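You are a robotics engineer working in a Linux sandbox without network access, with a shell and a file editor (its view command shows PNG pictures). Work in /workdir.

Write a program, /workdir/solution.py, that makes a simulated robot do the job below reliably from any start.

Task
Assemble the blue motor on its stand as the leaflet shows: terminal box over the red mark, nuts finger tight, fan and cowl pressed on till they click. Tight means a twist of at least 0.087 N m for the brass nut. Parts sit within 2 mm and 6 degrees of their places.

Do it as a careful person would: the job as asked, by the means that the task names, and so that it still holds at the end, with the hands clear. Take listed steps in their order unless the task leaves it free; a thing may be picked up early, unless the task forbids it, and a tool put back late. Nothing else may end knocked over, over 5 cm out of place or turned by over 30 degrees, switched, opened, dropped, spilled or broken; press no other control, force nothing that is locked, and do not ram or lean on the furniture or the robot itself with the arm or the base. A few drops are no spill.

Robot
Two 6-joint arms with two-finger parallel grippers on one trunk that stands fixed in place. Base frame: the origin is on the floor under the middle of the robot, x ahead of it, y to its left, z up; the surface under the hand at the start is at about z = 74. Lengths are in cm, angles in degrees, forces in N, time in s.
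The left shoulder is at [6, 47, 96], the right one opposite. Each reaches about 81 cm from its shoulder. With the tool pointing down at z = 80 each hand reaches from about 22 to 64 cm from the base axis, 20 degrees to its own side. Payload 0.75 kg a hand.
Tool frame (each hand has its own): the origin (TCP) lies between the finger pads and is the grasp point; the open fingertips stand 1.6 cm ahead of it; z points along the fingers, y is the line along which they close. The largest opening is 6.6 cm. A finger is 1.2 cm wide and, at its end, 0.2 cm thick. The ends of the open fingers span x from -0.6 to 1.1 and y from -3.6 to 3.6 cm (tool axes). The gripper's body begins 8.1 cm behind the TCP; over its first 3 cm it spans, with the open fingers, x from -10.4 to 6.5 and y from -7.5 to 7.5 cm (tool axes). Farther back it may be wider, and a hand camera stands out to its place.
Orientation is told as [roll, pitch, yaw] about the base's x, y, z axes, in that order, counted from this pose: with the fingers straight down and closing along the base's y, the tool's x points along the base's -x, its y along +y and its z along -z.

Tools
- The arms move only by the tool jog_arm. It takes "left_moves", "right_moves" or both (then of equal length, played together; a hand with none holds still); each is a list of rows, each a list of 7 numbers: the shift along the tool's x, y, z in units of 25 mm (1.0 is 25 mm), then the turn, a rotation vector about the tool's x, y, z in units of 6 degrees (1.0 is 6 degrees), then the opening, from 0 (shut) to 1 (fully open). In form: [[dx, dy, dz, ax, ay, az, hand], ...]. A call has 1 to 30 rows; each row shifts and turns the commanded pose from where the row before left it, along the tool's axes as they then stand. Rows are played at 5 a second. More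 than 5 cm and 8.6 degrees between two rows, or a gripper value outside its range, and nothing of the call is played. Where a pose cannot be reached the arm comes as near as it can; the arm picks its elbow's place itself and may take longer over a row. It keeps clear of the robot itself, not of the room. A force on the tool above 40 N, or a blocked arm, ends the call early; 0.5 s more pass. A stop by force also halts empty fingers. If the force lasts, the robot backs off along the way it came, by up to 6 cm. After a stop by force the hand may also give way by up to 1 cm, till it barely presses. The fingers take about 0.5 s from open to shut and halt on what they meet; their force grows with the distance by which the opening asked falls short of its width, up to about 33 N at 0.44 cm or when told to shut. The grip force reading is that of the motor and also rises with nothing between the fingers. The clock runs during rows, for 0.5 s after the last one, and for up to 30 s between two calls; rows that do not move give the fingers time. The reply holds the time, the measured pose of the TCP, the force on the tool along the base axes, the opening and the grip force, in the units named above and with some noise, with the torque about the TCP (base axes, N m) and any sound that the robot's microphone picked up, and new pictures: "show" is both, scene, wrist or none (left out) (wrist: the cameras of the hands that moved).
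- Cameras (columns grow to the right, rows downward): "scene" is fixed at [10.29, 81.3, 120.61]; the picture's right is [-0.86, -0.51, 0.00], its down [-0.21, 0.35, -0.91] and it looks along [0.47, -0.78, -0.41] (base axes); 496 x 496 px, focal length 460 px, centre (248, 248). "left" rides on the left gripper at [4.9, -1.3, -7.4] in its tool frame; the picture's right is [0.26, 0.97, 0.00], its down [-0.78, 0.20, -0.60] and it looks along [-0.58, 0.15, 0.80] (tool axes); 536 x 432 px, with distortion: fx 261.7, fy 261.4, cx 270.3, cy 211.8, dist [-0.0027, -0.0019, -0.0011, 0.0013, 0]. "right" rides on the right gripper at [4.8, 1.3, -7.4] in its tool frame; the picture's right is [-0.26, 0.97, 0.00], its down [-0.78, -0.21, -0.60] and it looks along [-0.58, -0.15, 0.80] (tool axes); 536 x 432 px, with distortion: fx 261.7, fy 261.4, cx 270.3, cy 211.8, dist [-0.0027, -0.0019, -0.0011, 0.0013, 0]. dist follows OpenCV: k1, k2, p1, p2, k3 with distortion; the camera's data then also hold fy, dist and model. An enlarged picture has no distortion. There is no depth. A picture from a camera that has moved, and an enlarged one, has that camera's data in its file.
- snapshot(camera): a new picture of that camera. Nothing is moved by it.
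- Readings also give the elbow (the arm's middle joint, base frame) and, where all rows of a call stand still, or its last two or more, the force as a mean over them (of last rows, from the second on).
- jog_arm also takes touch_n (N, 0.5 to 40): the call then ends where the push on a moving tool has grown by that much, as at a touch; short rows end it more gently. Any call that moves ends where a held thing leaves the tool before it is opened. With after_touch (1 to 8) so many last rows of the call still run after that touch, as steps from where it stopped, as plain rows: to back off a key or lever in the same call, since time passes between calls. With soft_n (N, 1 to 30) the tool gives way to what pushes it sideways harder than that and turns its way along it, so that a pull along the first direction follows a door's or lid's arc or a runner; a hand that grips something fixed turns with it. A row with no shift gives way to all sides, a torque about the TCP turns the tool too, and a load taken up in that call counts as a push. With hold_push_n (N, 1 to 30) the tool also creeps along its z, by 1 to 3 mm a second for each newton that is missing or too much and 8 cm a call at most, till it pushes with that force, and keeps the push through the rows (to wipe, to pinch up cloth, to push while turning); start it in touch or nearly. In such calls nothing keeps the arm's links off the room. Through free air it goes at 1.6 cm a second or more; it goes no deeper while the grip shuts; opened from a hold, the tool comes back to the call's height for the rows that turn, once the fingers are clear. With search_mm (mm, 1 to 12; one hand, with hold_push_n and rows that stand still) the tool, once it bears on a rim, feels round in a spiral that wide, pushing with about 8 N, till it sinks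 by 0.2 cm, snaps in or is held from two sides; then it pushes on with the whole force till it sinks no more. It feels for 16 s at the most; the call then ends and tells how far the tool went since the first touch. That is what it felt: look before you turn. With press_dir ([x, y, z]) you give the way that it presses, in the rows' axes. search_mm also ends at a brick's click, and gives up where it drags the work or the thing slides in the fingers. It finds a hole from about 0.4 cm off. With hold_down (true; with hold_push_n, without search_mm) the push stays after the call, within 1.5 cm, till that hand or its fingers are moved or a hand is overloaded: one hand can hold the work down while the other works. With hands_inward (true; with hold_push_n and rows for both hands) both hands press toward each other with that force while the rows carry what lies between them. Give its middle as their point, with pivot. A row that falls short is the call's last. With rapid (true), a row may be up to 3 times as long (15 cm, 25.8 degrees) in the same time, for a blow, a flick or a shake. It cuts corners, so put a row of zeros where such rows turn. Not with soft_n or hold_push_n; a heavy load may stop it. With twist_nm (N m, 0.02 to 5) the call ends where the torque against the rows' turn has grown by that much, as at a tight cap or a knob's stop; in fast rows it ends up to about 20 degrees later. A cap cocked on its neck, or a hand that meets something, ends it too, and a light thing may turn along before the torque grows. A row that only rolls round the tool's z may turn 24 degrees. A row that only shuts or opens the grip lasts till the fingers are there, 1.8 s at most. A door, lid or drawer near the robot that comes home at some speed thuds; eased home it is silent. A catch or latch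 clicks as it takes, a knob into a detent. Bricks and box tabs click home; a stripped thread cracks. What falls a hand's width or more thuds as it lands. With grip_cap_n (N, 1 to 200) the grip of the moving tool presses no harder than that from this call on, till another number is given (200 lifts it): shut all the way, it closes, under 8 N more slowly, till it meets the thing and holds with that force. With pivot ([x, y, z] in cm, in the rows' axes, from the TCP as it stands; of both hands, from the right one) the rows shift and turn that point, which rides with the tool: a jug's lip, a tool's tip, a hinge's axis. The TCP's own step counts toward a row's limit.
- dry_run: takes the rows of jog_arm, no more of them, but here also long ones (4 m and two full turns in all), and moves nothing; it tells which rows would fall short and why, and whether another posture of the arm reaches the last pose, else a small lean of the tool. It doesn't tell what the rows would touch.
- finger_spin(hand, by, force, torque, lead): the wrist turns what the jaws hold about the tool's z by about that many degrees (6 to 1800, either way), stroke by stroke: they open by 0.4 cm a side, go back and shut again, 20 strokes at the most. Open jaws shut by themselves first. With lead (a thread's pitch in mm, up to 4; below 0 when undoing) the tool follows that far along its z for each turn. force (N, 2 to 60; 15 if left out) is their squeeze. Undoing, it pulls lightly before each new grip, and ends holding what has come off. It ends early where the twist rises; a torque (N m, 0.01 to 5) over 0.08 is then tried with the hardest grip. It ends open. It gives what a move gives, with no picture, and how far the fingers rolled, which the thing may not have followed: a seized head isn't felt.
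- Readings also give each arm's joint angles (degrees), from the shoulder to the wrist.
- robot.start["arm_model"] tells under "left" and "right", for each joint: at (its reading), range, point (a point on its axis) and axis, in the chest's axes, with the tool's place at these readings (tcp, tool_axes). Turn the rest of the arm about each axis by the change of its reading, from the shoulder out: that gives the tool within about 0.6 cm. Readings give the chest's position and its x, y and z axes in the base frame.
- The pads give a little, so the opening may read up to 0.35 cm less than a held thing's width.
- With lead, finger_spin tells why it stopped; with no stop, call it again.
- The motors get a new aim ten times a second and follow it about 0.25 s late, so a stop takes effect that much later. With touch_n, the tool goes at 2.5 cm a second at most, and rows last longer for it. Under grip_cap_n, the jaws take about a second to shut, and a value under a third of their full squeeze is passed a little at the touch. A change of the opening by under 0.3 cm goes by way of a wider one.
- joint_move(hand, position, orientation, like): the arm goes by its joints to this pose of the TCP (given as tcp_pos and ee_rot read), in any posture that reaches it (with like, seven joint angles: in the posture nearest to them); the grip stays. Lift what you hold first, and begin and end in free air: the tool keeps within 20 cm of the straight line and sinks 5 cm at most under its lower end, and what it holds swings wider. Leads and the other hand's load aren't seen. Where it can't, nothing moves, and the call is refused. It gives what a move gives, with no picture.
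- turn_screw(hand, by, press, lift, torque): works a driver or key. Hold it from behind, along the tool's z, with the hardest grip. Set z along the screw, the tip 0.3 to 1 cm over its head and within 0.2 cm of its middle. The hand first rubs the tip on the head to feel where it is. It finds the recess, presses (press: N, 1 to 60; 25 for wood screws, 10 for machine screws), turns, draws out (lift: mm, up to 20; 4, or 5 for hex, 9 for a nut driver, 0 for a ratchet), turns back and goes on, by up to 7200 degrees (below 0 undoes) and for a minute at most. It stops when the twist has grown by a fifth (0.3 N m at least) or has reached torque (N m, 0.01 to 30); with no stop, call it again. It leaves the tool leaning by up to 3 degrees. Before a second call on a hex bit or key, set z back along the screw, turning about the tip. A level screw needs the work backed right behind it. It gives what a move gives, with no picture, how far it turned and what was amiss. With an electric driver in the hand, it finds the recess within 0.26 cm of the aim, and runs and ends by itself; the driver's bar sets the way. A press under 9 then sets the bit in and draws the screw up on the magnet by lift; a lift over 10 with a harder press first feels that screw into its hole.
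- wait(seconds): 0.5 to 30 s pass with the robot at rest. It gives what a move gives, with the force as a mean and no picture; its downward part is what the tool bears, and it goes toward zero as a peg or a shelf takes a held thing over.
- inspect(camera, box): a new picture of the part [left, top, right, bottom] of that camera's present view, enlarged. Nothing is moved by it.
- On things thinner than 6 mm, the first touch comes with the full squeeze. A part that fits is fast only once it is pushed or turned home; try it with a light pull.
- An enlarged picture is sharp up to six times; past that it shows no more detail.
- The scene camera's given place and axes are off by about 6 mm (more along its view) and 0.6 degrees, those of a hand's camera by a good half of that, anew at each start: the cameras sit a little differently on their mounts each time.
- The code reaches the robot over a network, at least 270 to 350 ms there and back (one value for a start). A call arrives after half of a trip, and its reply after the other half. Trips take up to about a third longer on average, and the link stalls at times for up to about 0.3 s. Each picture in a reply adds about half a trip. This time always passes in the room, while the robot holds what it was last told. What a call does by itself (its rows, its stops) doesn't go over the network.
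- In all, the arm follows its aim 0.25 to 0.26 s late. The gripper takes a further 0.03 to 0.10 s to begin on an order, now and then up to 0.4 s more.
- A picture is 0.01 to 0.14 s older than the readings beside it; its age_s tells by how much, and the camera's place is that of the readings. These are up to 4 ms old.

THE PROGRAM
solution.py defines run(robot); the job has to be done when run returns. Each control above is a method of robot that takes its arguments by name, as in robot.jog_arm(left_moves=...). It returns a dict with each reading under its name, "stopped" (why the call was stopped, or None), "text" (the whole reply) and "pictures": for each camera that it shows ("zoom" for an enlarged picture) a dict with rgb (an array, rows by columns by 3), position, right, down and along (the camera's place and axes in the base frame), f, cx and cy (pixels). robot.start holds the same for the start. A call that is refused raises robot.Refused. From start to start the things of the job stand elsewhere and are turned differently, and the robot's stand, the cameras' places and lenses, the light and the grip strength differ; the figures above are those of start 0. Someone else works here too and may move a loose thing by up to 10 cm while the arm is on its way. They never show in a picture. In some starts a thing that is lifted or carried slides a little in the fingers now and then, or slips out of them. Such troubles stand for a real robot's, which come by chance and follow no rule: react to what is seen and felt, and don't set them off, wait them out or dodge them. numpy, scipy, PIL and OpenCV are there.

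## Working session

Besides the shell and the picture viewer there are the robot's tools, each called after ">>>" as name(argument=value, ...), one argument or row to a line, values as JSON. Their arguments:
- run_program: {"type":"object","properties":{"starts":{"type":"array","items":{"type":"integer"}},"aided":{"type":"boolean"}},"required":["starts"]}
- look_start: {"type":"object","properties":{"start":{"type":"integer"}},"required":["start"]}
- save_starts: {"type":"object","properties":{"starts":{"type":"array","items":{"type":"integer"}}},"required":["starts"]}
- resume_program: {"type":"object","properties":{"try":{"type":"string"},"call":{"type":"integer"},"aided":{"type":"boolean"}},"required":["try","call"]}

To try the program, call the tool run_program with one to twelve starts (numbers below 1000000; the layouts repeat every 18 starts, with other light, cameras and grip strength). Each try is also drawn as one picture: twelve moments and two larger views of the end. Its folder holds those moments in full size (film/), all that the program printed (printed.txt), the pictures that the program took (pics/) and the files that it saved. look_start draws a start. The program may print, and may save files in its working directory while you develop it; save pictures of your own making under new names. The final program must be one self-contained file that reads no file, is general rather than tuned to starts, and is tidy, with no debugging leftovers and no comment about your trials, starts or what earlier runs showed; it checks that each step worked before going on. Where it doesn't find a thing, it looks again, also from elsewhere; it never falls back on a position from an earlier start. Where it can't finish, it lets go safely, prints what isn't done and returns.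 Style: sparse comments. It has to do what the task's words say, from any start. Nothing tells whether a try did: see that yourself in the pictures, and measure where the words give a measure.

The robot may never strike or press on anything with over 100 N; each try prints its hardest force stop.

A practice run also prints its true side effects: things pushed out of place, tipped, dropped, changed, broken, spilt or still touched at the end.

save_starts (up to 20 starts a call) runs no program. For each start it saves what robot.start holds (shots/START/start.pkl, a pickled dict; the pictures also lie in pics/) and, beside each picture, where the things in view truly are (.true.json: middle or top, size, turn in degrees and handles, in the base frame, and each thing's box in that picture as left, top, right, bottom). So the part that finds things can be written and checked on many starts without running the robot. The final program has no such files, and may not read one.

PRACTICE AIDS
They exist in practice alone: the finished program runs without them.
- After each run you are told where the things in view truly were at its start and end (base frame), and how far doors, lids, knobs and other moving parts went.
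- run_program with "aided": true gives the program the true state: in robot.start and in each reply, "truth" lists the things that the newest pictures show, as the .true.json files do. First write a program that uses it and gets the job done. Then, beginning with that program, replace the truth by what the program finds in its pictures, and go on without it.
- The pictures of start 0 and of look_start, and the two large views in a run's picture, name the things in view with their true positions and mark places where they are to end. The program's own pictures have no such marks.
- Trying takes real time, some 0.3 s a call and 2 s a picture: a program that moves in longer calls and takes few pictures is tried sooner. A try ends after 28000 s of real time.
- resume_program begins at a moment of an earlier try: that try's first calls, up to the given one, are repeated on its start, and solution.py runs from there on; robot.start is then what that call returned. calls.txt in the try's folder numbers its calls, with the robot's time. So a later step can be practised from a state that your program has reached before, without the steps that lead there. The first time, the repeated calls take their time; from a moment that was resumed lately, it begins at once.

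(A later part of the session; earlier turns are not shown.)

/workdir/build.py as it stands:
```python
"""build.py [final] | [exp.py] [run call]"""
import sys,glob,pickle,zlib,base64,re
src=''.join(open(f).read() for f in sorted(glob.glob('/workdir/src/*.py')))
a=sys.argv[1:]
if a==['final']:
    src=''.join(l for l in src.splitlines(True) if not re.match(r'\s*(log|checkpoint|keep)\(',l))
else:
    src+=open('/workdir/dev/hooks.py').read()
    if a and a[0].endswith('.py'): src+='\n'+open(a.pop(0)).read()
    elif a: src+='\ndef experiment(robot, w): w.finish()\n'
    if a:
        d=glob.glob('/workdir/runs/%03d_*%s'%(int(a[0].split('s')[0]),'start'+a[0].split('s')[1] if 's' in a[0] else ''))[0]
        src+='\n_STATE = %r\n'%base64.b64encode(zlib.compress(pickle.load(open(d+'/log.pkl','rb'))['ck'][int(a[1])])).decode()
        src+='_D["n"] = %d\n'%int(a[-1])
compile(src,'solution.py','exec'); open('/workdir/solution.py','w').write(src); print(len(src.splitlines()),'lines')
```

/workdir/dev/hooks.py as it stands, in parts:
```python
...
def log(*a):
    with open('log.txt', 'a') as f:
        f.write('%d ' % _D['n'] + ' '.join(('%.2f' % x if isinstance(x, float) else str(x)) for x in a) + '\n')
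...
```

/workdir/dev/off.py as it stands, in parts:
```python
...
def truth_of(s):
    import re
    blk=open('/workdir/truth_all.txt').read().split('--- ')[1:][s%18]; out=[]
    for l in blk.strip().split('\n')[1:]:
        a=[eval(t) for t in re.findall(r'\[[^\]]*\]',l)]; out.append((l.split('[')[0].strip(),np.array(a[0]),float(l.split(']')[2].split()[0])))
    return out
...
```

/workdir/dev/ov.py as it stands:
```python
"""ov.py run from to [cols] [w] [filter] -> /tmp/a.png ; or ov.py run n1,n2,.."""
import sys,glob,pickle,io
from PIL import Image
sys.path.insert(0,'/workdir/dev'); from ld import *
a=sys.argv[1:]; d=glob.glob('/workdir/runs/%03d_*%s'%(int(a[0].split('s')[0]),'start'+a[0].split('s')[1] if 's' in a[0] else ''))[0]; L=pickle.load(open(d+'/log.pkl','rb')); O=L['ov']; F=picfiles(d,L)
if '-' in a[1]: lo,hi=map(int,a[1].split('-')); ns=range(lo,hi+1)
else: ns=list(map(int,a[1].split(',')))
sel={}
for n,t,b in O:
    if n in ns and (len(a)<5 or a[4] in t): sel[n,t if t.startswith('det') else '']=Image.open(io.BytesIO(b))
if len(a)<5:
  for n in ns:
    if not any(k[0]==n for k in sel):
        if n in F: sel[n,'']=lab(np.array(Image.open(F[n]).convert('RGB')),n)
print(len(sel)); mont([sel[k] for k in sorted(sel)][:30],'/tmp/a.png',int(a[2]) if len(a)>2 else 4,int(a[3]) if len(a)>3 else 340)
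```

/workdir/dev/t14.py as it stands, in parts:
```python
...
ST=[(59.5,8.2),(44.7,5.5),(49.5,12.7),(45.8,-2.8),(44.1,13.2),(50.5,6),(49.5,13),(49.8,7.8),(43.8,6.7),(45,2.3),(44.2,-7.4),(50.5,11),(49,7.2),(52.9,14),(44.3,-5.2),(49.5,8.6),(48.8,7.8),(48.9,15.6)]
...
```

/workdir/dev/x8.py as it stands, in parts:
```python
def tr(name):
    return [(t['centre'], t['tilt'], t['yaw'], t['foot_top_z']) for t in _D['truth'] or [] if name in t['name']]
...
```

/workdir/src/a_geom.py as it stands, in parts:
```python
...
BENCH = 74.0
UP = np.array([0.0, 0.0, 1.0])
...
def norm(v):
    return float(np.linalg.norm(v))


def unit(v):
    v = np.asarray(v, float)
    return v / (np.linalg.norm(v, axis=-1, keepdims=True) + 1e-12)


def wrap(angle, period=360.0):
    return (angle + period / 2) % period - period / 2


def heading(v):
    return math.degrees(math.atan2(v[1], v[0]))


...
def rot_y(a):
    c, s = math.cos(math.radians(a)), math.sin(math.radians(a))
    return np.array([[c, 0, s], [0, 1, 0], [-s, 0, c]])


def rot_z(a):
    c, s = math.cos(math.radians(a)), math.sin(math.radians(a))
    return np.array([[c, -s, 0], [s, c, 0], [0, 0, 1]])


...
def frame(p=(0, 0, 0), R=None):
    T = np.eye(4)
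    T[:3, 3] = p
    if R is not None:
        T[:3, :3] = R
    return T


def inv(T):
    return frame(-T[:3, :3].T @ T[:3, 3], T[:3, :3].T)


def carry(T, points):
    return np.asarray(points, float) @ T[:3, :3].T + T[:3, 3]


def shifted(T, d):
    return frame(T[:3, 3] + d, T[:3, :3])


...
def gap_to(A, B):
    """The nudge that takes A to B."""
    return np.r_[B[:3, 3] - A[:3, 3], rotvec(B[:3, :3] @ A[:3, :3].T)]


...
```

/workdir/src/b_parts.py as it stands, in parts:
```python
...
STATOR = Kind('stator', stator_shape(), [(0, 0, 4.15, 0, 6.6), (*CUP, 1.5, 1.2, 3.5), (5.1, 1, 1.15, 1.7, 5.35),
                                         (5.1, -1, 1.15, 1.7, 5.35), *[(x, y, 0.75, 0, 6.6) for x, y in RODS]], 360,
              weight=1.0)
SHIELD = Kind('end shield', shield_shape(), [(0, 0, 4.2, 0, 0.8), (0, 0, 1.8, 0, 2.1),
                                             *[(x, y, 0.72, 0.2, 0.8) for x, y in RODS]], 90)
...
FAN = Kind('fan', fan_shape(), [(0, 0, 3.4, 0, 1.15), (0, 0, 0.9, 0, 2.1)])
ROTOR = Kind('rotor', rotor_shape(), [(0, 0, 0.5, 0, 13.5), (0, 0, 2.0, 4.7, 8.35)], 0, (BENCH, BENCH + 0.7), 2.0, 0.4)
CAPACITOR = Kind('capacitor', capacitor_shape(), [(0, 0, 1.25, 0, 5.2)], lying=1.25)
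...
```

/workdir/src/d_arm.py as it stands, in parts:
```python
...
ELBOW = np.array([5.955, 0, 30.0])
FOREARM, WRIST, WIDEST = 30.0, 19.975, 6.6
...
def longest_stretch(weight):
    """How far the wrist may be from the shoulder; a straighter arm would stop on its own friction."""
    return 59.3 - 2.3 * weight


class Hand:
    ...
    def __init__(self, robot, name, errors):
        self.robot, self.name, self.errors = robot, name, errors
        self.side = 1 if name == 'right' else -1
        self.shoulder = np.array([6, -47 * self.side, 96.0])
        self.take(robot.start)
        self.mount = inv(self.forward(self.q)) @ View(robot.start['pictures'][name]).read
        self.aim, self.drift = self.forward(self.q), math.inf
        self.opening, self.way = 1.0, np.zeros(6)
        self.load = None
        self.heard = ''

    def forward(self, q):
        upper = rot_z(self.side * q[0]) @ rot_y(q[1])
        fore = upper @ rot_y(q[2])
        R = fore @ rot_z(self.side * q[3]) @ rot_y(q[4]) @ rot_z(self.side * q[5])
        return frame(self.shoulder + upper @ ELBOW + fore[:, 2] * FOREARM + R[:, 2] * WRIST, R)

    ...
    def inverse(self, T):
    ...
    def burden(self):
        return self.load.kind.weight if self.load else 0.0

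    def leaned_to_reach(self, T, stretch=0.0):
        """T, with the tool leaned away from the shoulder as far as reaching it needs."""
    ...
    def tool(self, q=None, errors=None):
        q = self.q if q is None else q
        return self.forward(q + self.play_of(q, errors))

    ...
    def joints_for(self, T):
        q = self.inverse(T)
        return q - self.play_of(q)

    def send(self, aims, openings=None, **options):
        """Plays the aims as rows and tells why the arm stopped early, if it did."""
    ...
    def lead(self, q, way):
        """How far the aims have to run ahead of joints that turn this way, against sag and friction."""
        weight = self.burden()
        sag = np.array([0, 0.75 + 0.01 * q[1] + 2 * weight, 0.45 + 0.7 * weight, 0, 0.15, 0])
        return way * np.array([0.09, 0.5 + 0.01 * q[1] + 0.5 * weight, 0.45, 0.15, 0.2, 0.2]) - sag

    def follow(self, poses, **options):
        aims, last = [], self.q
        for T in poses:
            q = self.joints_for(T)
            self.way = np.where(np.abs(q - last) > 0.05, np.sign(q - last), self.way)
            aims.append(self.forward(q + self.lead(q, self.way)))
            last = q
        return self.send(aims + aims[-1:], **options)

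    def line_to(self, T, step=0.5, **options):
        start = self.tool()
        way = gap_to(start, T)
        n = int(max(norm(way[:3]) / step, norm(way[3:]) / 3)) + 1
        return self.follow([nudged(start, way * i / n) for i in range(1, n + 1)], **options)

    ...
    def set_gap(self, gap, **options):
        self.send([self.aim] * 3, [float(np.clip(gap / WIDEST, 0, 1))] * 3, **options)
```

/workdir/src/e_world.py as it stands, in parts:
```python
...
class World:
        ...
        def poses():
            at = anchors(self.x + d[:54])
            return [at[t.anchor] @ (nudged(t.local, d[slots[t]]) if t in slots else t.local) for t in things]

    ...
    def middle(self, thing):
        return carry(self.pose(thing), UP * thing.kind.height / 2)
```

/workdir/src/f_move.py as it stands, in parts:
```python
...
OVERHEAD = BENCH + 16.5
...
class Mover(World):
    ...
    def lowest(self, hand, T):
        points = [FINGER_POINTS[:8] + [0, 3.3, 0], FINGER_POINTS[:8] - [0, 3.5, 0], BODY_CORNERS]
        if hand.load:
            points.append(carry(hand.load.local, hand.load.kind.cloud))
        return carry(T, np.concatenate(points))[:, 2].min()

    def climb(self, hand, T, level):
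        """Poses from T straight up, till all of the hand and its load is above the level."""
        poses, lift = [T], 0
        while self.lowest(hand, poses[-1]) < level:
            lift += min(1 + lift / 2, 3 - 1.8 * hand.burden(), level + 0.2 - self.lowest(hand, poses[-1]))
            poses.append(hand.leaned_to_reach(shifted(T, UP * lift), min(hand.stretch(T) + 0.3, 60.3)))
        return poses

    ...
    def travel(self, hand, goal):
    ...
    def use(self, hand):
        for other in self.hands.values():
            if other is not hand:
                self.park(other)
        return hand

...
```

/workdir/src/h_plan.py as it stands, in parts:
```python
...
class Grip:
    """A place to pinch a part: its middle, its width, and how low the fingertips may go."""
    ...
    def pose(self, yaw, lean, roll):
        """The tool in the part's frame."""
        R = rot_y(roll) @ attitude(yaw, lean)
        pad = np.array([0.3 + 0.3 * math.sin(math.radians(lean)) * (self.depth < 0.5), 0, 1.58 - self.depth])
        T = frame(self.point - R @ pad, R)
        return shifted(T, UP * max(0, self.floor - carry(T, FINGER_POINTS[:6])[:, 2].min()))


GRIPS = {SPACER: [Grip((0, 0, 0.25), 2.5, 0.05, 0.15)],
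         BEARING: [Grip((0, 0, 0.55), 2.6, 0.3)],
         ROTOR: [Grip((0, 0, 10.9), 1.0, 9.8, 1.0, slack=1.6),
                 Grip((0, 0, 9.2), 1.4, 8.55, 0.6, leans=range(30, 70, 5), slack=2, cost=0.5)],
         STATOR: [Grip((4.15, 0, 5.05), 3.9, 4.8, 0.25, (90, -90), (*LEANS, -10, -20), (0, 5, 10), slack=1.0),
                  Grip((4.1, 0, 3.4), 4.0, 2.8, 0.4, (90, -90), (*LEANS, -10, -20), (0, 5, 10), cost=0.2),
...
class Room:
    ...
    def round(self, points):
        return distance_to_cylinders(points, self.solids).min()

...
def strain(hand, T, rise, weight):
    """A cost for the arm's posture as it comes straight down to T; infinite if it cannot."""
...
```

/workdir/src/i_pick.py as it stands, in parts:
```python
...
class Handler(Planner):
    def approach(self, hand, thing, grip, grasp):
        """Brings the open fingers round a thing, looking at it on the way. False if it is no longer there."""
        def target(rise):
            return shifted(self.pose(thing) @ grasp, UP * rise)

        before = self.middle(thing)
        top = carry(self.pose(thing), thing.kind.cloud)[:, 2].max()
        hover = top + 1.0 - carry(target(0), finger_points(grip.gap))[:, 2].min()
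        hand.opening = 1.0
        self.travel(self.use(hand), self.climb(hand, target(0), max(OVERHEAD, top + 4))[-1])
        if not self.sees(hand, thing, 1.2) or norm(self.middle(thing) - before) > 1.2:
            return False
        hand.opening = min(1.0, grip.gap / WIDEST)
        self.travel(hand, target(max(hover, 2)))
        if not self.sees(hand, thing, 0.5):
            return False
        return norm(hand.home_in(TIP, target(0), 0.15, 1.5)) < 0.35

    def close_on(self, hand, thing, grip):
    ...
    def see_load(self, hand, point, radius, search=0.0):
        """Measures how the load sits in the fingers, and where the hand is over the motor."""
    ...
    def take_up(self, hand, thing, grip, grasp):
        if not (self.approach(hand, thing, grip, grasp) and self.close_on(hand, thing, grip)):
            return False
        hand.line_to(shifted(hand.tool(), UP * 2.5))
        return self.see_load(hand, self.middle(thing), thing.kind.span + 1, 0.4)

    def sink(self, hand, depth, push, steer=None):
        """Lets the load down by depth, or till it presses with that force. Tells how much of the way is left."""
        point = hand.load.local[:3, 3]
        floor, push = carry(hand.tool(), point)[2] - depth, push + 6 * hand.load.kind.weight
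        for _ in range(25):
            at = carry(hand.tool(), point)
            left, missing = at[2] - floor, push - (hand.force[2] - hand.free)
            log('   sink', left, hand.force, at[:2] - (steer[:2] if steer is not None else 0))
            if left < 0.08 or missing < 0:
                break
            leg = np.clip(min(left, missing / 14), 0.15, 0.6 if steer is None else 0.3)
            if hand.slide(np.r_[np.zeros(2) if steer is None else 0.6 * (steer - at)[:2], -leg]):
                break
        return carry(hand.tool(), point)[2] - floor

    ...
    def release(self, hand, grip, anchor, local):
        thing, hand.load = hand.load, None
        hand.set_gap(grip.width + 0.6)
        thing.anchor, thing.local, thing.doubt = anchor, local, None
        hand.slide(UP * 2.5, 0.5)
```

```bash
cd /workdir
cat dev/steps.py > dev/x8.py; cat >> dev/x8.py <<'E'
def experiment(robot, w):
    h = w.hands['right']; st = h.load
    def flat(): T = w.pose(st); return frame([*T[:2, 3], BENCH], rot_z(heading(T[:, 0])))
    w.release(h, GRIPS[STATOR][0], 'bench', flat())
    for name, a, r, z, width, floor, lean in (('box', 0, 4.15, 5.05, 3.9, 4.8, 40), ('lug', -45, 4.07, 5.5, 3.74, 4.8, 0), ('lug', -45, 4.07, 5.5, 3.74, 4.8, 35), ('cup', 90, 4.72, 2.9, 5.25, 2.3, 0), ('wall', 180, 3.1, 5.05, 1.85, 4.8, 25)):
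        grip = Grip(rot_z(a) @ [r, 0, z], width, floor, 0.7 if name == 'lug' else 0.25, (a + 90, a - 90), (lean,), slack=1.0)
        grasp = min(grip.grasps, key=lambda g: strain(h, w.pose(st) @ g, 2, 0))
        ok = w.take_up(h, st, grip, grasp); log('TAKE', name, lean, ok, gap_to(inv(grasp), st.local), h.gap, tr('stator'))
        if not h.load: continue
        h.line_to(shifted(h.tool(), UP * 1.5)); w.see_load(h, w.middle(st), 9, 0.4); log('UP', gap_to(inv(grasp), st.local), h.gap, tr('stator'))
        a0 = h.aim; h.send([shifted(a0, np.array([-1, 1, 0]) * s) for s in (0.7, 1.4, 0.7, 0, -0.7, -1.4, -0.7, 0, 0)]); robot.wait(seconds=15)
        w.see_load(h, w.middle(st), 9, 0.4); log('LATER', gap_to(inv(grasp), st.local), h.gap, tr('stator'))
        h.line_to(shifted(h.tool(), UP * (BENCH + 0.5 - w.lowest(h, h.tool())))); h.free = h.force[2]
        w.sink(h, 2, 5); w.release(h, grip, 'bench', flat())
E
python build.py dev/x8.py 31 191
```

```text
1575 lines
```

>>> resume_program(
  try="031_start4",
  call=191,
  aided=true,
)

```text
start 4: the program ran to its end; ended at 444 s after 37 calls; force stops 0; side effects: none; picture: runs/032_start4/film.png
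truly, at the start (base frame, cm): rotor middle [45.7, 30.3, 80.7], turned -137.0 degrees; spacer ring middle [32.2, 43.7, 75.9], turned -78.0 degrees; ball bearing middle [33.0, 37.7, 75.4], turned -78.0 degrees; ball bearing middle [34.2, 31.8, 75.4], turned -78.0 degrees; stator middle [45.7, -6.6, 77.3], turned 56.0 degrees; end shield middle [28.5, 10.2, 75.1], turned -34.0 degrees; run capacitor middle [28.4, -4.9, 76.6], turned 180.0 degrees; tie rod washer middle [35.7, 45.6, 76.0], turned -78.0 degrees; tie rod washer middle [36.7, 40.9, 76.0], turned -78.0 degrees; tie rod washer middle [37.6, 36.2, 76.0], turned -78.0 degrees; tie rod washer middle [38.6, 31.5, 76.0], turned -78.0 degrees; cooling fan middle [51.1, 41.8, 75.0], turned -102.0 degrees; fan cowl middle [54.4, -25.3, 76.1], turned -66.0 degrees; brass nut middle [27.9, 44.0, 75.5], turned -78.0 degrees; brass nut middle [28.8, 39.3, 75.5], turned -61.0 degrees; brass nut middle [29.8, 34.6, 75.5], turned -44.0 degrees
truly, at the end (base frame, cm): rotor middle [44.6, 12.9, 81.5], turned -152.0 degrees; ball bearing middle [33.0, 37.7, 75.4], turned -78.0 degrees; ball bearing middle [44.6, 13.0, 78.9], turned -93.0 degrees; stator middle [35.4, -15.7, 77.3], turned 62.0 degrees; end shield middle [28.5, 10.2, 75.1], turned -34.0 degrees; run capacitor middle [28.4, -4.9, 76.6], turned 180.0 degrees; tie rod washer middle [35.7, 45.6, 76.0], turned -78.0 degrees; tie rod washer middle [36.7, 40.9, 76.0], turned -78.0 degrees; tie rod washer middle [37.6, 36.2, 76.0], turned -78.0 degrees; tie rod washer middle [38.6, 31.5, 76.0], turned -78.0 degrees; cooling fan middle [51.1, 41.8, 75.0], turned -102.0 degrees; fan cowl middle [54.4, -25.3, 76.1], turned -66.0 degrees; brass nut middle [27.9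, 44.0, 75.5], turned -78.0 degrees; brass nut middle [28.8, 39.3, 75.5], turned -61.0 degrees; brass nut middle [29.8, 34.6, 75.5], turned -44.0 degrees; brass nut middle [30.7, 29.9, 75.5], turned -27.0 degrees
```

```bash
cd /workdir && grep -E "TAKE|UP|LATER|gap|!|END|Trouble|Error" $(ls -d runs/* | tail -1)/log.txt | cut -c1-200 | head -42
```

```text
195 TAKE box 40 False [ 28.88 -21.51  68.68 -66.78 126.17  24.3 ] 6.60 [([34.5, -16.8, 77.3], 0, 56.0, [74.0, 80.6])]
206 gap 3.72 for 3.74
207   ! jog_arm stopped in row 5 (right hand): the held thing left the tool; the commanded pose is now the measured one
208 TAKE lug 0 False [ 0.03 -0.04  0.01  0.4  -0.1   0.66] 0.00 [([35.2, -15.4, 77.3], 0, 64.0, [74.0, 80.6])]
210 UP [ 0.03 -0.04  0.01  0.4  -0.1   0.66] 0.00 [([35.2, -15.4, 77.3], 0, 64.0, [74.0, 80.6])]
213 LATER [ 0.03 -0.04  0.01  0.4  -0.1   0.66] 0.00 [([35.2, -15.4, 77.3], 0, 64.0, [74.0, 80.6])]
223 TAKE lug 35 False [ 33.26  -9.95  68.47 168.09  15.18 -53.  ] 6.58 [([35.4, -15.7, 77.3], 0, 62.0, [74.0, 80.6])]
226 TAKE cup 0 False [ 36.52  -9.3   69.77  53.64 171.82   0.  ] 6.58 [([35.4, -15.7, 77.3], 0, 62.0, [74.0, 80.6])]
228 TAKE wall 25 False [ 34.19 -10.92  67.96 -72.92 139.11  16.17] 6.58 [([35.4, -15.7, 77.3], 0, 62.0, [74.0, 80.6])]
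228 END real 64 cpu 2 clock 443.00
```

```bash
cd /workdir && sed -n 1,22p runs/032_start4/log.txt | cut -c1-160; python dev/ov.py 32 192-208 3 420
```

```text
195 sees stator 0.79 0.00 0.14
195 TAKE box 40 False [ 28.88 -21.51  68.68 -66.78 126.17  24.3 ] 6.60 [([34.5, -16.8, 77.3], 0, 56.0, [74.0, 80.6])]
199 sees stator 0.78 0.96 0.82
199   fit right stator 0.78/0.82 d [ 0.18 -0.01  0.07  0.   -0.03 -0.25]
199 box [-0.53  0.    0.    0.53]
201 sees stator 0.81 0.92 0.57
201   fit right stator 0.81/0.57 d [-0.02  0.02 -0.09 -0.1  -0.08  0.09]
201 box [-0.67  0.    0.    0.67]
201    off [ 0.01 -0.11 -2.9 ] [-0.39  0.03 -0.15] 3.80
202    off [-0.01  0.04 -1.33] [-0.42 -0.03 -0.27] 2.20
203    off [ 0.02  0.01 -0.54] [-0.36 -0.14 -0.24] 3.40
204    off [-0.02  0.02 -0.22] [-0.38 -0.15 -0.25] 3.00
205    off [-0.03  0.02 -0.03] [-0.38 -0.15 -0.26] 2.40
206 gap 3.72 for 3.74
207   ! jog_arm stopped in row 5 (right hand): the held thing left the tool; the commanded pose is now the measured one
208 TAKE lug 0 False [ 0.03 -0.04  0.01  0.4  -0.1   0.66] 0.00 [([35.2, -15.4, 77.3], 0, 64.0, [74.0, 80.6])]
210 UP [ 0.03 -0.04  0.01  0.4  -0.1   0.66] 0.00 [([35.2, -15.4, 77.3], 0, 64.0, [74.0, 80.6])]
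213 LATER [ 0.03 -0.04  0.01  0.4  -0.1   0.66] 0.00 [([35.2, -15.4, 77.3], 0, 64.0, [74.0, 80.6])]
214    sink 2.00 [0.2 0.2 3.1] [ 36.72 -14.11]
215    sink 1.35 [1.4 0.1 2.9] [ 36.75 -14.08]
216    sink 0.97 [-2.2 -2.6 12.5] [ 36.81 -14.02]
217    sink 0.97 [-1.9 -3.5 16.1] [ 36.82 -14.02]
4
```

View /tmp/a.png

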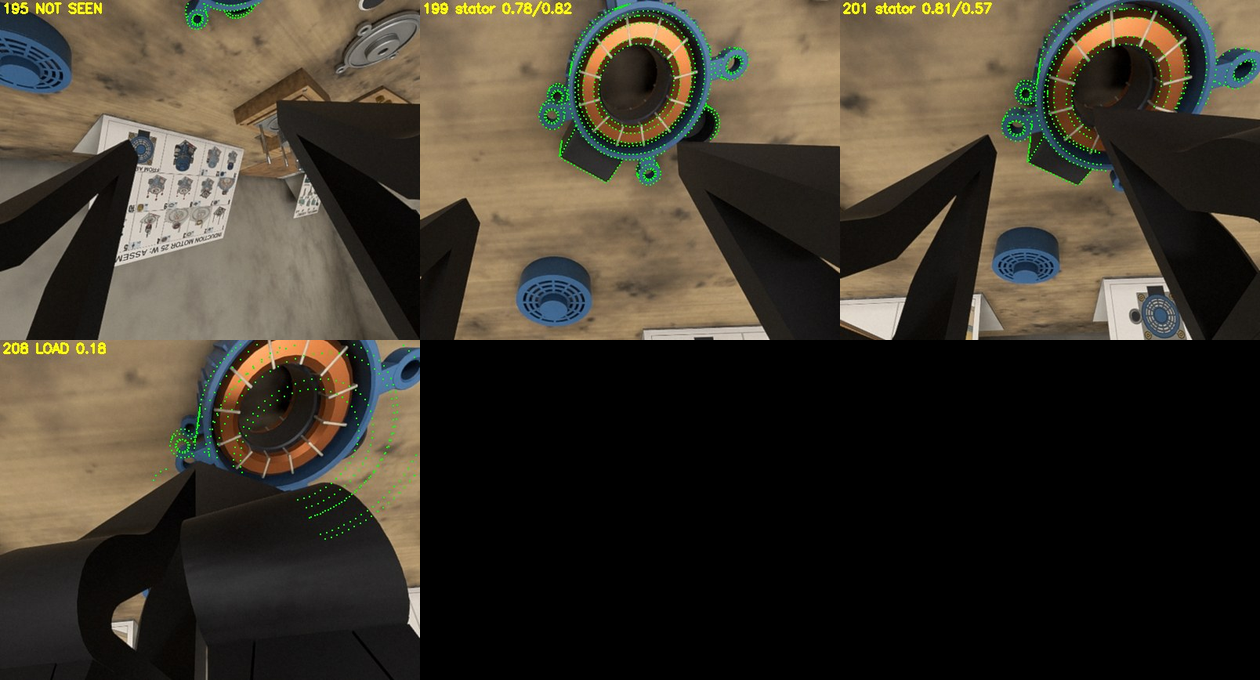

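```bash
cd /workdir && python - <<'E'
p='src/i_pick.py'; s=open(p).read()
s=s.replace("""        self.travel(self.use(hand), self.climb(hand, target(0), max(OVERHEAD, top + 4))[-1])
""","""        level = max(OVERHEAD, top + 4)
        back = min(18, (target(0)[2, 3] - 1.5 - level) / target(0)[2, 2])
        lookout = hand.leaned_to_reach(target(0) @ frame(-UP * back))
        self.travel(self.use(hand), self.climb(hand, lookout, level)[-1])
""")
open(p,'w').write(s)
p='dev/x8.py'; s=open(p).read()
s=s.replace("('lug', -45, 4.07, 5.5, 3.74, 4.8, 0), ('lug', -45, 4.07, 5.5, 3.74, 4.8, 35), ('cup', 90, 4.72, 2.9, 5.25, 2.3, 0), ('wall', 180, 3.1, 5.05, 1.85, 4.8, 25)","('cup', 90, 4.72, 2.9, 5.25, 2.3, 0), ('deepwall', 180, 3.1, 3.6, 2.0, 3.0, 0), ('wall', 180, 3.1, 5.05, 1.95, 4.8, 25)")
s=s.replace("        if not h.load: continue\n","        if not h.load: continue\n        assert ok\n")
open(p,'w').write(s)
E
python build.py dev/x8.py 31 191
```

```text
1579 lines
```

>>> resume_program(
  try="031_start4",
  call=191,
  aided=true,
)

```text
start 4: the program ran to its end; ended at 385 s after 19 calls; force stops 0; side effects: none; picture: runs/033_start4/film.png
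truly, at the start (base frame, cm): rotor middle [45.7, 30.3, 80.7], turned -137.0 degrees; spacer ring middle [32.2, 43.7, 75.9], turned -78.0 degrees; ball bearing middle [33.0, 37.7, 75.4], turned -78.0 degrees; ball bearing middle [34.2, 31.8, 75.4], turned -78.0 degrees; stator middle [45.7, -6.6, 77.3], turned 56.0 degrees; end shield middle [28.5, 10.2, 75.1], turned -34.0 degrees; run capacitor middle [28.4, -4.9, 76.6], turned 180.0 degrees; tie rod washer middle [35.7, 45.6, 76.0], turned -78.0 degrees; tie rod washer middle [36.7, 40.9, 76.0], turned -78.0 degrees; tie rod washer middle [37.6, 36.2, 76.0], turned -78.0 degrees; tie rod washer middle [38.6, 31.5, 76.0], turned -78.0 degrees; cooling fan middle [51.1, 41.8, 75.0], turned -102.0 degrees; fan cowl middle [54.4, -25.3, 76.1], turned -66.0 degrees; brass nut middle [27.9, 44.0, 75.5], turned -78.0 degrees; brass nut middle [28.8, 39.3, 75.5], turned -61.0 degrees; brass nut middle [29.8, 34.6, 75.5], turned -44.0 degrees
truly, at the end (base frame, cm): rotor middle [44.6, 12.9, 81.5], turned -152.0 degrees; ball bearing middle [33.0, 37.7, 75.4], turned -78.0 degrees; ball bearing middle [44.6, 13.0, 78.9], turned -93.0 degrees; stator middle [34.5, -16.2, 77.3], turned 59.0 degrees; end shield middle [28.5, 10.2, 75.1], turned -34.0 degrees; run capacitor middle [28.4, -4.9, 76.6], turned 180.0 degrees; tie rod washer middle [35.7, 45.6, 76.0], turned -78.0 degrees; tie rod washer middle [36.7, 40.9, 76.0], turned -78.0 degrees; tie rod washer middle [37.6, 36.2, 76.0], turned -78.0 degrees; tie rod washer middle [38.6, 31.5, 76.0], turned -78.0 degrees; cooling fan middle [51.1, 41.8, 75.0], turned -102.0 degrees; fan cowl middle [54.4, -25.3, 76.1], turned -66.0 degrees; brass nut middle [27.9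, 44.0, 75.5], turned -78.0 degrees; brass nut middle [28.8, 39.3, 75.5], turned -61.0 degrees; brass nut middle [29.8, 34.6, 75.5], turned -44.0 degrees; brass nut middle [30.7, 29.9, 75.5], turned -27.0 degrees
Traceback (most recent call last):
  File "solution.py", line 1536, in run
    experiment(r, w)
    ~~~~~~~~~~^^^^^^
  File "solution.py", line 1571, in experiment
    assert ok
           ^^
AssertionError
```

```bash
cd /workdir && grep -E "TAKE|UP|LATER|gap|!|END|Trouble|Error" $(ls -d runs/* | tail -1)/log.txt | cut -c1-200 | head -42
```

```text
208 gap 3.87 for 3.90
209   ! jog_arm stopped in row 5 (right hand): the held thing left the tool; the commanded pose is now the measured one
210 TAKE box 40 False [ 0.19  0.02  0.   -0.35 -0.23 -0.13] 0.00 [([34.5, -16.2, 77.3], 0, 59.0, [74.0, 80.6])]
AssertionError
210 END real 21 cpu 1 clock 383.90
```

```bash
cd /workdir && sed -n 1,22p runs/033_start4/log.txt | cut -c1-160; tail -4 runs/033_start4/moves.txt | cut -c1-200; python dev/ov.py 33 192-210 3 440
```

```text
195 sees stator 0.77 0.93 0.77
195   fit right stator 0.77/0.77 d [-0.06 -0.2   0.12  0.05  0.33 -0.16]
195 box [-0.64  0.    0.64  0.  ]
199 sees stator 0.76 0.91 0.53
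199   fit right stator 0.76/0.53 d [-0.04  0.15 -0.11 -0.03  0.18  0.17]
199 box [0. 0. 0. 0.]
199    off [ 0.09  0.28 -3.01] [0.14 0.2  0.34] 2.20
200    off [ 0.07 -0.09 -1.25] [0.07 0.05 0.22] 2.30
201    off [ 0.1  -0.16 -0.54] [ 0.04 -0.04 -0.04] 3.50
202    off [ 0.16 -0.2  -0.14] [ 0.12 -0.23 -0.12] 3.80
203    off [ 0.27 -0.02  0.15] [ 0.34 -0.51 -0.11] 3.00
204    off [ 0.32  0.05 -0.79] [ 0.46 -0.55 -0.01] -4.30
205    off [ 0.15  0.14 -0.88] [ 0.39 -0.05  0.2 ] 3.10
206    off [ 0.17 -0.07 -0.37] [ 0.53 -0.22  0.16] 3.50
207    off [ 0.08 -0.09 -0.07] [ 0.5  -0.21  0.05] 3.20
208 gap 3.87 for 3.90
209   ! jog_arm stopped in row 5 (right hand): the held thing left the tool; the commanded pose is now the measured one
210 TAKE box 40 False [ 0.19  0.02  0.   -0.35 -0.23 -0.13] 0.00 [([34.5, -16.2, 77.3], 0, 59.0, [74.0, 80.6])]
210 Traceback (most recent call last):
  File "solution.py", line 1536, in run
    experiment(r, w)
    ~~~~~~~~~~^^^^^^
206 r rows 4 tcp [ 35.68 -20.19  80.9 ] lag [ 0.09 -0.29 -0.66  0.14  0.33 -0.18] q [  34.   16.  137.  132.   16. -148.] gap 4.90 F [-4. -2.  4.] M [-0.23  0.05 -0.06] 
207 r rows 4 tcp [ 35.73 -20.12  80.6 ] lag [ 0.   -0.11 -0.78  0.21  0.36 -0.26] q [  34.   17.  137.  133.   16. -150.] gap 4.90 F [-4. -2.  3.] M [-0.2   0.   -0.03] 
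208 r rows 3 tcp [ 35.98 -20.05  80.66] lag [ 0.1  -0.26 -0.49 -0.5   0.3   0.32] q [  34.   17.  136.  134.   16. -150.] gap 3.87 F [-3. -3.  3.] M [0.02 0.32 0.25] 
209 r rows 7 tcp [ 36.67 -19.72  83.93] lag [-0. -0.  0.  0.  0. -0.] q [  34.   11.  136.  129.   15. -145.] gap 0.00 F [-1.  0.  2.] M [-0.21  0.   -0.02] stopped in row 5 (right hand): the held thi
3
```

View /tmp/a.png

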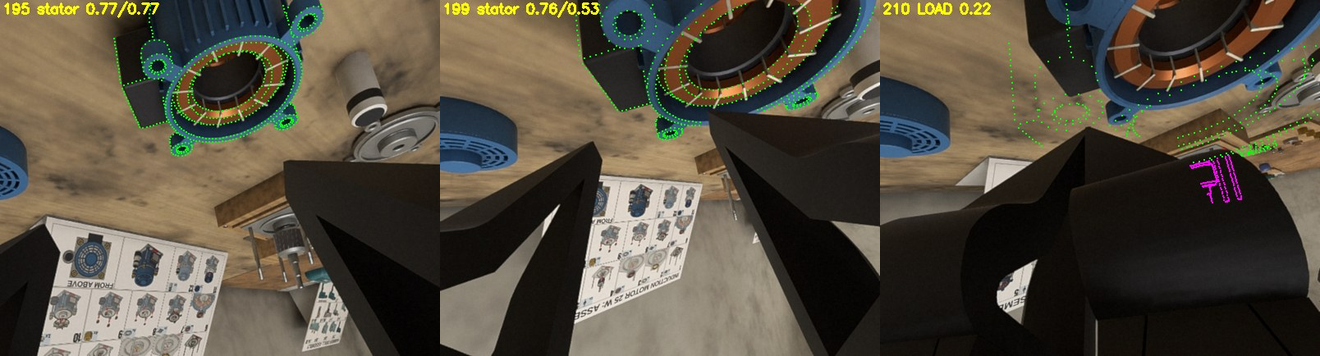

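```bash
cd /workdir && python - <<'E'
p='src/d_arm.py'; s=open(p).read()
s=s.replace("    return 59.3 - 2.3 * weight","    return 59.3 - 1.2 * weight")
s=s.replace("0.75 + 0.01 * q[1] + 2 * weight, 0.45 + 0.7 * weight","0.75 + 0.01 * q[1] + 1.6 * weight, 0.45 + 0.15 * weight").replace("0.5 + 0.01 * q[1] + 0.5 * weight","0.5 + 0.01 * q[1] + 0.4 * weight")
s=s.replace("        self.load = None\n","        self.load, self.strength = None, 120.0\n")
old=s[s.index("    def follow"):s.index("    def line_to")]
new='''    def moment(self, T, weight, centre):
        """What the arm at T, and a load with its centre there in the tool's frame, weigh on the shoulder (kg cm)."""
        wrist, tool, load = np.hypot(*(carry(T, [-WRIST * UP, 0 * UP, centre]) - self.shoulder)[:, :2].T)
        return 0.8 * (rot_y(self.inverse(T)[1]) @ ELBOW)[0] + 1.01 * wrist + 0.36 * tool + weight * load

    def spared(self, poses, weight, centre):
        """The poses, moved outward wherever the shoulder is too loaded to rise, so that the elbow lifts alone."""
        result = poses[:1]
        for T in poses[1:]:
            lift = self.inverse(result[-1])[1]
            if weight and self.inverse(T)[1] < lift and self.moment(result[-1], weight, centre) > self.strength:
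                elbow, wrist = rot_y(lift) @ ELBOW, carry(T, -WRIST * UP) - self.shoulder
                reach = elbow[0] + math.sqrt(max(FOREARM ** 2 - (wrist[2] - elbow[2]) ** 2, 0))
                T = shifted(T, unit(wrist * [1, 1, 0]) * (reach - norm(wrist[:2])))
            result.append(T)
        return result

    def follow(self, poses, **options):
        aims, last = [], self.q
        spared = self.spared([self.tool(), *poses], self.burden(), self.load and self.load.local[:3, 3])
        for wanted, T in zip(poses, spared[1:]):
            q = self.joints_for(T)
            self.way = np.where(np.abs(q - last) > 0.05, np.sign(q - last), self.way)
            self.way[1] *= T is wanted and (abs(q[1] - last[1]) > 0.01 or not self.burden())
            aims.append(self.forward(q + self.lead(q, self.way)))
            last = q
        return self.send(aims + aims[-1:], **options)

'''
s=s.replace(old,new); open(p,'w').write(s)
p='src/b_parts.py'; s=open(p).read()
s=s.replace("weight=1.0)\nSHIELD","weight=0.8)\nSHIELD").replace("(BENCH, BENCH + 0.7), 2.0, 0.4)","(BENCH, BENCH + 0.7), 2.0, 0.35)"); open(p,'w').write(s)
p='src/i_pick.py'; s=open(p).read()
s=s.replace("push + 6 * hand.load.kind.weight","push + 8 * hand.burden()"); open(p,'w').write(s)
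E
cat > dev/t16.py <<'E'
exec(open('/workdir/dev/t14.py').read().split('for s in')[0])
for s in range(18):
    o=''
    for n,c,yaw in truth_of(s):
        if n=='stator':
            T=frame([*c[:2],74],rot_z(yaw-90))@frame([-.83,-1.46,0]); g=carry(T,[4.15,0,0])
            o='stator %s box %4d rel %4d rR %.0f rL %.0f'%(T[:2,3].round(),wrap(yaw-90),wrap(yaw-90-heading(g-[6,-47,0])),norm(g[:2]-[6,-47]),norm(g[:2]-[6,47]))+o
        if n in('end shield','fan cowl','run capacitor'): o+=' %s%s'%(n.split()[1][:3],c[:2].round())
    print(s,ST[s],'R %.0f L %.0f'%(norm(np.array(ST[s])-[10,-47]),norm(np.array(ST[s])-[10,47])),o)
E
python dev/t16.py
cat dev/steps.py > dev/x8.py; cat >> dev/x8.py <<'E'
def experiment(robot, w):
    for h in w.hands.values(): h.drift = 99; h.strength = 120
    h = w.hands['right']; st = next(t for t in w.things if t.kind is STATOR)
    def flat(): T = w.pose(st); return frame([*T[:2, 3], BENCH], rot_z(heading(T[:, 0])))
    for roll, lean in ((0, 0), (10, 0), (10, 30), (18, 15), (10, 42)):
        grip = Grip([4.12, 0, 5.05 - 0.03 * roll], 3.9 + 0.01 * roll, 4.8 - 0.03 * roll, 0.25, (90, -90), (lean,), (roll,), slack=1.0)
        grasp = min(grip.grasps, key=lambda g: strain(h, w.pose(st) @ g, 2, 0))
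        ok = w.approach(h, st, grip, grasp); assert ok; h.set_gap(grip.gap, grip_cap_n=200); ok = w.close_on(h, st, grip); assert ok
        home = flat(); T0 = h.tool()
        why = h.line_to(shifted(h.tool(), UP * 1.2), 0.15); w.see_load(h, w.middle(st), 9, 0.4); log('TAKE', roll, lean, gap_to(inv(grasp), st.local), h.gap, tr('stator'))
        for cap in (26, 22, 18, 15, 12, 10, 8):
            if why or h.gap < 3: break
            h.set_gap(0, grip_cap_n=cap); w.see_load(h, w.middle(st), 9, 0.4); log('UP', cap, gap_to(inv(grasp), st.local), h.gap, tr('stator'))
            if abs(gap_to(inv(grasp), st.local)[3]) > 6: break
        if h.gap > 3: h.line_to(T0)
        w.release(h, grip, 'bench', home)
E
python build.py dev/x8.py 26 165
```

```text
0 (59.5, 8.2) R 74 L 63 stator [64. -6.] box    6 rel  -27 rR 74 rL 82 shi[ 61. -21.] cap[48. 17.] cow[ 48. -18.]
1 (44.7, 5.5) R 63 L 54 stator [ 57. -21.] box  179 rel  150 rR 54 rL 83 shi[ 40. -13.] cap[32.  2.] cow[ 36. -28.]
2 (49.5, 12.7) R 72 L 52 stator [54. -6.] box  116 rel   71 rR 65 rL 68 shi[35.  6.] cap[33. -9.] cow[ 56. -23.]
3 (45.8, -2.8) R 57 L 61 stator [ 53. -25.] box  137 rel  108 rR 51 rL 83 shi[ 36. -20.] cap[31. -5.] cow[ 36. -33.]
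4 (44.1, 13.2) R 69 L 48 stator [44. -7.] box  -34 rel  -75 rR 56 rL 70 shi[28. 10.] cap[28. -5.] cow[ 54. -25.]
5 (50.5, 6) R 67 L 58 stator [57. -9.] box  116 rel   75 rR 65 rL 72 shi[ 55. -31.] cap[30. -7.] cow[ 36. -22.]
6 (49.5, 13) R 72 L 52 stator [ 57. -19.] box   52 rel   21 rR 62 rL 82 shi[36. -7.] cap[31. 32.] cow[ 34. -18.]
7 (49.8, 7.8) R 68 L 56 stator [ 50. -13.] box  101 rel   59 rR 58 rL 70 shi[33. -9.] cap[31. 10.] cow[ 41. -29.]
8 (43.8, 6.7) R 63 L 53 stator [ 55. -16.] box   -8 rel  -37 rR 61 rL 83 shi[ 42. -10.] cap[34. 19.] cow[ 35. -25.]
9 (45, 2.3) R 60 L 57 stator [ 48. -21.] box  127 rel   90 rR 49 rL 76 shi[29. -6.] cap[35.  4.] cow[ 29. -22.]
10 (44.2, -7.4) R 52 L 64 stator [ 51. -31.] box -134 rel -151 rR 44 rL 91 shi[ 33. -26.] cap[26. -0.] cow[ 34. -43.]
11 (50.5, 11) R 71 L 54 stator [58.  0.] box   85 rel   40 rR 74 rL 68 shi[36.  0.] cap[ 45. -17.] cow[ 55. -16.]
12 (49, 7.2) R 67 L 56 stator [ 59. -22.] box -163 rel  171 rR 55 rL 86 shi[ 42. -14.] cap[58. -6.] cow[ 44. -31.]
13 (52.9, 14) R 75 L 54 stator [58. -5.] box  164 rel  122 rR 64 rL 70 shi[41. -5.] cap[42. 17.] cow[ 44. -23.]
14 (44.3, -5.2) R 54 L 62 stator [ 56. -26.] box   83 rel   56 rR 57 rL 85 shi[ 34. -22.] cap[57. -9.] cow[ 44. -41.]
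15 (49.5, 8.6) R 68 L 55 stator [ 59. -20.] box -169 rel  162 rR 55 rL 83 shi[42. -7.] cap[35. 15.] cow[ 42. -26.]
16 (48.8, 7.8) R 67 L 55 stator [ 57. -13.] box  102 rel   64 rR 63 rL 75 shi[39. -5.] cap[35. 10.] cow[ 37. -19.]
17 (48.9, 15.6) R 74 L 50 stator [57. -4.] box  146 rel  102 rR 66 rL 69 shi[35. 10.] cap[28. 28.] cow[ 40. -16.]
1599 lines
```

>>> resume_program(
  try="026_start4",
  call=165,
  aided=true,
)

```text
start 4: the program ran to its end; ended at 533 s after 143 calls; force stops 0; side effects: none; picture: runs/034_start4/film.png
truly, at the start (base frame, cm): rotor middle [45.7, 30.3, 80.7], turned -137.0 degrees; spacer ring middle [32.2, 43.7, 75.9], turned -78.0 degrees; ball bearing middle [33.0, 37.7, 75.4], turned -78.0 degrees; ball bearing middle [34.2, 31.8, 75.4], turned -78.0 degrees; stator middle [45.7, -6.6, 77.3], turned 56.0 degrees; end shield middle [28.5, 10.2, 75.1], turned -34.0 degrees; run capacitor middle [28.4, -4.9, 76.6], turned 180.0 degrees; tie rod washer middle [35.7, 45.6, 76.0], turned -78.0 degrees; tie rod washer middle [36.7, 40.9, 76.0], turned -78.0 degrees; tie rod washer middle [37.6, 36.2, 76.0], turned -78.0 degrees; tie rod washer middle [38.6, 31.5, 76.0], turned -78.0 degrees; cooling fan middle [51.1, 41.8, 75.0], turned -102.0 degrees; fan cowl middle [54.4, -25.3, 76.1], turned -66.0 degrees; brass nut middle [27.9, 44.0, 75.5], turned -78.0 degrees; brass nut middle [28.8, 39.3, 75.5], turned -61.0 degrees; brass nut middle [29.8, 34.6, 75.5], turned -44.0 degrees
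truly, at the end (base frame, cm): rotor middle [44.6, 12.9, 81.5], turned -152.0 degrees; ball bearing middle [33.0, 37.7, 75.4], turned -78.0 degrees; ball bearing middle [44.6, 13.0, 78.9], turned -93.0 degrees; stator middle [47.1, -6.5, 77.3], turned 67.0 degrees; end shield middle [28.5, 10.2, 75.1], turned -34.0 degrees; run capacitor middle [28.4, -4.9, 76.6], turned 180.0 degrees; tie rod washer middle [35.7, 45.6, 76.0], turned -78.0 degrees; tie rod washer middle [36.7, 40.9, 76.0], turned -78.0 degrees; tie rod washer middle [37.6, 36.2, 76.0], turned -78.0 degrees; tie rod washer middle [38.6, 31.5, 76.0], turned -78.0 degrees; cooling fan middle [51.1, 41.8, 75.0], turned -102.0 degrees; fan cowl middle [54.4, -25.3, 76.1], turned -66.0 degrees; brass nut middle [27.9, 44.0, 75.5], turned -78.0 degrees; brass nut middle [28.8, 39.3, 75.5], turned -61.0 degrees; brass nut middle [29.8, 34.6, 75.5], turned -44.0 degrees; brass nut middle [30.7, 29.9, 75.5], turned -27.0 degrees
```

```bash
cd /workdir && grep -E "TAKE|UP|LATER|gap|!|END|Trouble|Error" $(ls -d runs/* | tail -1)/log.txt | cut -c1-170 | head -52
```

```text
191 gap 3.91 for 3.90
193 TAKE 0 0 [ 0.15  0.17 -0.12 -0.29  1.15  0.23] 3.91 [([45.8, -6.5, 78.1], 0, 56.0, [74.7, 81.4])]
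195 UP 26 [ 0.15  0.18 -0.12 -0.44  1.16  0.2 ] 3.91 [([45.8, -6.5, 78.2], 0, 56.0, [74.8, 81.5])]
197 UP 22 [0.22 0.15 0.01 0.88 1.49 0.3 ] 3.96 [([46.0, -6.6, 77.8], 5, 56.0, [74.0, 81.6])]
199 UP 18 [0.19 0.07 0.09 1.68 1.34 0.35] 3.96 [([46.0, -6.6, 77.8], 6, 56.0, [74.0, 81.6])]
201 UP 15 [ 0.14 -0.01  0.18  2.53  0.96  0.25] 3.96 [([46.0, -6.6, 77.8], 6, 56.0, [74.0, 81.7])]
203 UP 12 [ 0.14 -0.1   0.25  3.52  0.92  0.18] 3.96 [([46.0, -6.5, 77.9], 7, 56.0, [74.0, 81.8])]
205 UP 10 [ 0.13 -0.34  0.39  5.79  1.04  0.25] 3.98 [([46.1, -6.5, 77.9], 7, 56.0, [74.0, 81.8])]
207 UP 8 [ 0.15 -0.41  0.43  6.49  1.18  0.26] 3.98 [([46.1, -6.5, 77.9], 7, 56.0, [74.0, 81.9])]
221 gap 4.02 for 4.00
223 TAKE 10 0 [-0.04  0.13  0.02  0.18 -0.59  0.19] 4.02 [([46.3, -6.8, 78.3], 1, 56.0, [74.9, 81.6])]
225 UP 26 [-0.05  0.14  0.02  0.09 -0.65  0.17] 4.02 [([46.4, -6.8, 78.3], 1, 56.0, [75.0, 81.7])]
226   ! jog_arm stopped in row 3 (right hand): the held thing left the tool; the commanded pose is now the measured one
227 UP 22 [-0.05  0.14  0.02  0.09 -0.65  0.17] 1.56 [([46.1, -6.6, 77.3], 0, 56.0, [74.0, 80.6])]
247 gap 4.06 for 4.00
249 TAKE 10 30 [-0.03  0.04 -0.16  0.23  0.64  0.73] 3.93 [([46.4, -6.3, 77.8], 5, 59.0, [74.0, 81.5])]
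251 UP 26 [-0.03  0.04 -0.16  0.23  0.64  0.73] 3.90 [([46.4, -6.3, 77.8], 5, 60.0, [74.0, 81.6])]
253 UP 22 [-0.03  0.04 -0.16  0.23  0.64  0.73] 3.89 [([46.1, -6.1, 77.3], 0, 60.0, [74.0, 80.7])]
254   ! jog_arm stopped in row 2 (right hand): the held thing left the tool; the commanded pose is now the measured one
255 UP 18 [-0.03  0.04 -0.16  0.23  0.64  0.73] 0.00 [([46.5, -6.3, 77.3], 0, 61.0, [74.0, 80.6])]
269 gap 4.21 for 4.08
271 TAKE 18 15 [-0.12  0.15  0.01  0.11 -1.79  1.47] 4.19 [([46.9, -6.2, 78.2], 1, 60.0, [74.8, 81.5])]
273 UP 26 [-0.12  0.16  0.01  0.06 -1.83  1.49] 4.19 [([46.9, -6.2, 78.2], 1, 60.0, [74.8, 81.6])]
274   ! jog_arm stopped in row 3 (right hand): the held thing left the tool; the commanded pose is now the measured one
275 UP 22 [-0.12  0.16  0.01  0.06 -1.83  1.49] 1.82 [([46.5, -6.8, 77.3], 0, 62.0, [74.0, 80.6])]
296 gap 4.11 for 4.00
298 TAKE 10 42 [ 0.2   0.06  0.04  0.15 -0.12 -2.13] 4.00 [([47.1, -6.6, 77.7], 5, 66.0, [74.0, 81.5])]
300 UP 26 [ 0.33 -0.01  0.07  0.28  0.44 -3.68] 3.99 [([47.1, -6.6, 77.8], 5, 66.0, [74.0, 81.6])]
302 UP 22 [ 0.47 -0.12  0.12  0.89  0.57 -4.79] 3.98 [([47.1, -6.5, 77.8], 6, 66.0, [74.0, 81.7])]
304 UP 18 [ 0.62 -0.27  0.12  1.75  0.77 -5.94] 3.95 [([47.1, -6.5, 77.8], 6, 67.0, [74.0, 81.7])]
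305   ! jog_arm stopped in row 3 (right hand): the held thing left the tool; the commanded pose is now the measured one
306 UP 15 [ 0.62 -0.27  0.12  1.75  0.77 -5.94] 2.24 [([46.9, -6.4, 77.3], 0, 66.0, [74.0, 80.6])]
308 END real 155 cpu 6 clock 532.80
```

```bash
cd /workdir
cat dev/steps.py > dev/x8.py; cat >> dev/x8.py <<'E'
def experiment(robot, w):
    for h in w.hands.values(): h.drift = 99; h.strength = 120
    h = w.hands['right']; st = next(t for t in w.things if t.kind is STATOR)
    def flat(): T = w.pose(st); return frame([*T[:2, 3], BENCH], rot_z(heading(T[:, 0])))
    for a, out, lean in ((0, 6.1, 0), (0, 6.1, 35), (180, 4.3, 35), (270, 4.3, 0), (90, 4.6, 0)):
        z = 3.6 - 0.08 * (out - 2.1)
        grip = Grip([(out + 2.1) / 2, 0, z + .25], out - 2.0, z, 0.25, (90, -90), (lean,), (9,), slack=1.2)
        grip.point = rot_z(a) @ grip.point; grip.grasps = [frame(R=rot_z(a)) @ g for g in grip.grasps]
        grasp = min(grip.grasps, key=lambda g: strain(h, w.pose(st) @ g, 2, 0))
        if strain(h, w.pose(st) @ grasp, 2, 0) == math.inf: log('TAKE none', a); continue
        ok = w.approach(h, st, grip, grasp); log('TAKE', a, lean, ok)
        if not ok: continue
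        home = flat(); T0 = h.tool()
        for cap in (200, 20, 15, 11):
            h.set_gap(grip.gap, grip_cap_n=cap); h.load = None; st.anchor, st.local = 'bench', home
            if not w.close_on(h, st, grip): break
            f = robot.wait(seconds=.5)['right_finger_force']
            why = h.line_to(shifted(h.tool(), UP * 1.3), 0.2); w.see_load(h, w.middle(st), 9, 0.4); log('UP', cap, f, gap_to(inv(grasp), st.local), h.gap, tr('stator'))
            bad = tr('stator')[0][3][0] < 74.1
            h.line_to(shifted(T0, -0.5 * UP))
            if bad: break
        h.load = st; w.release(h, grip, 'bench', home)
E
python build.py dev/x8.py 26 165
```

```text
1605 lines
```

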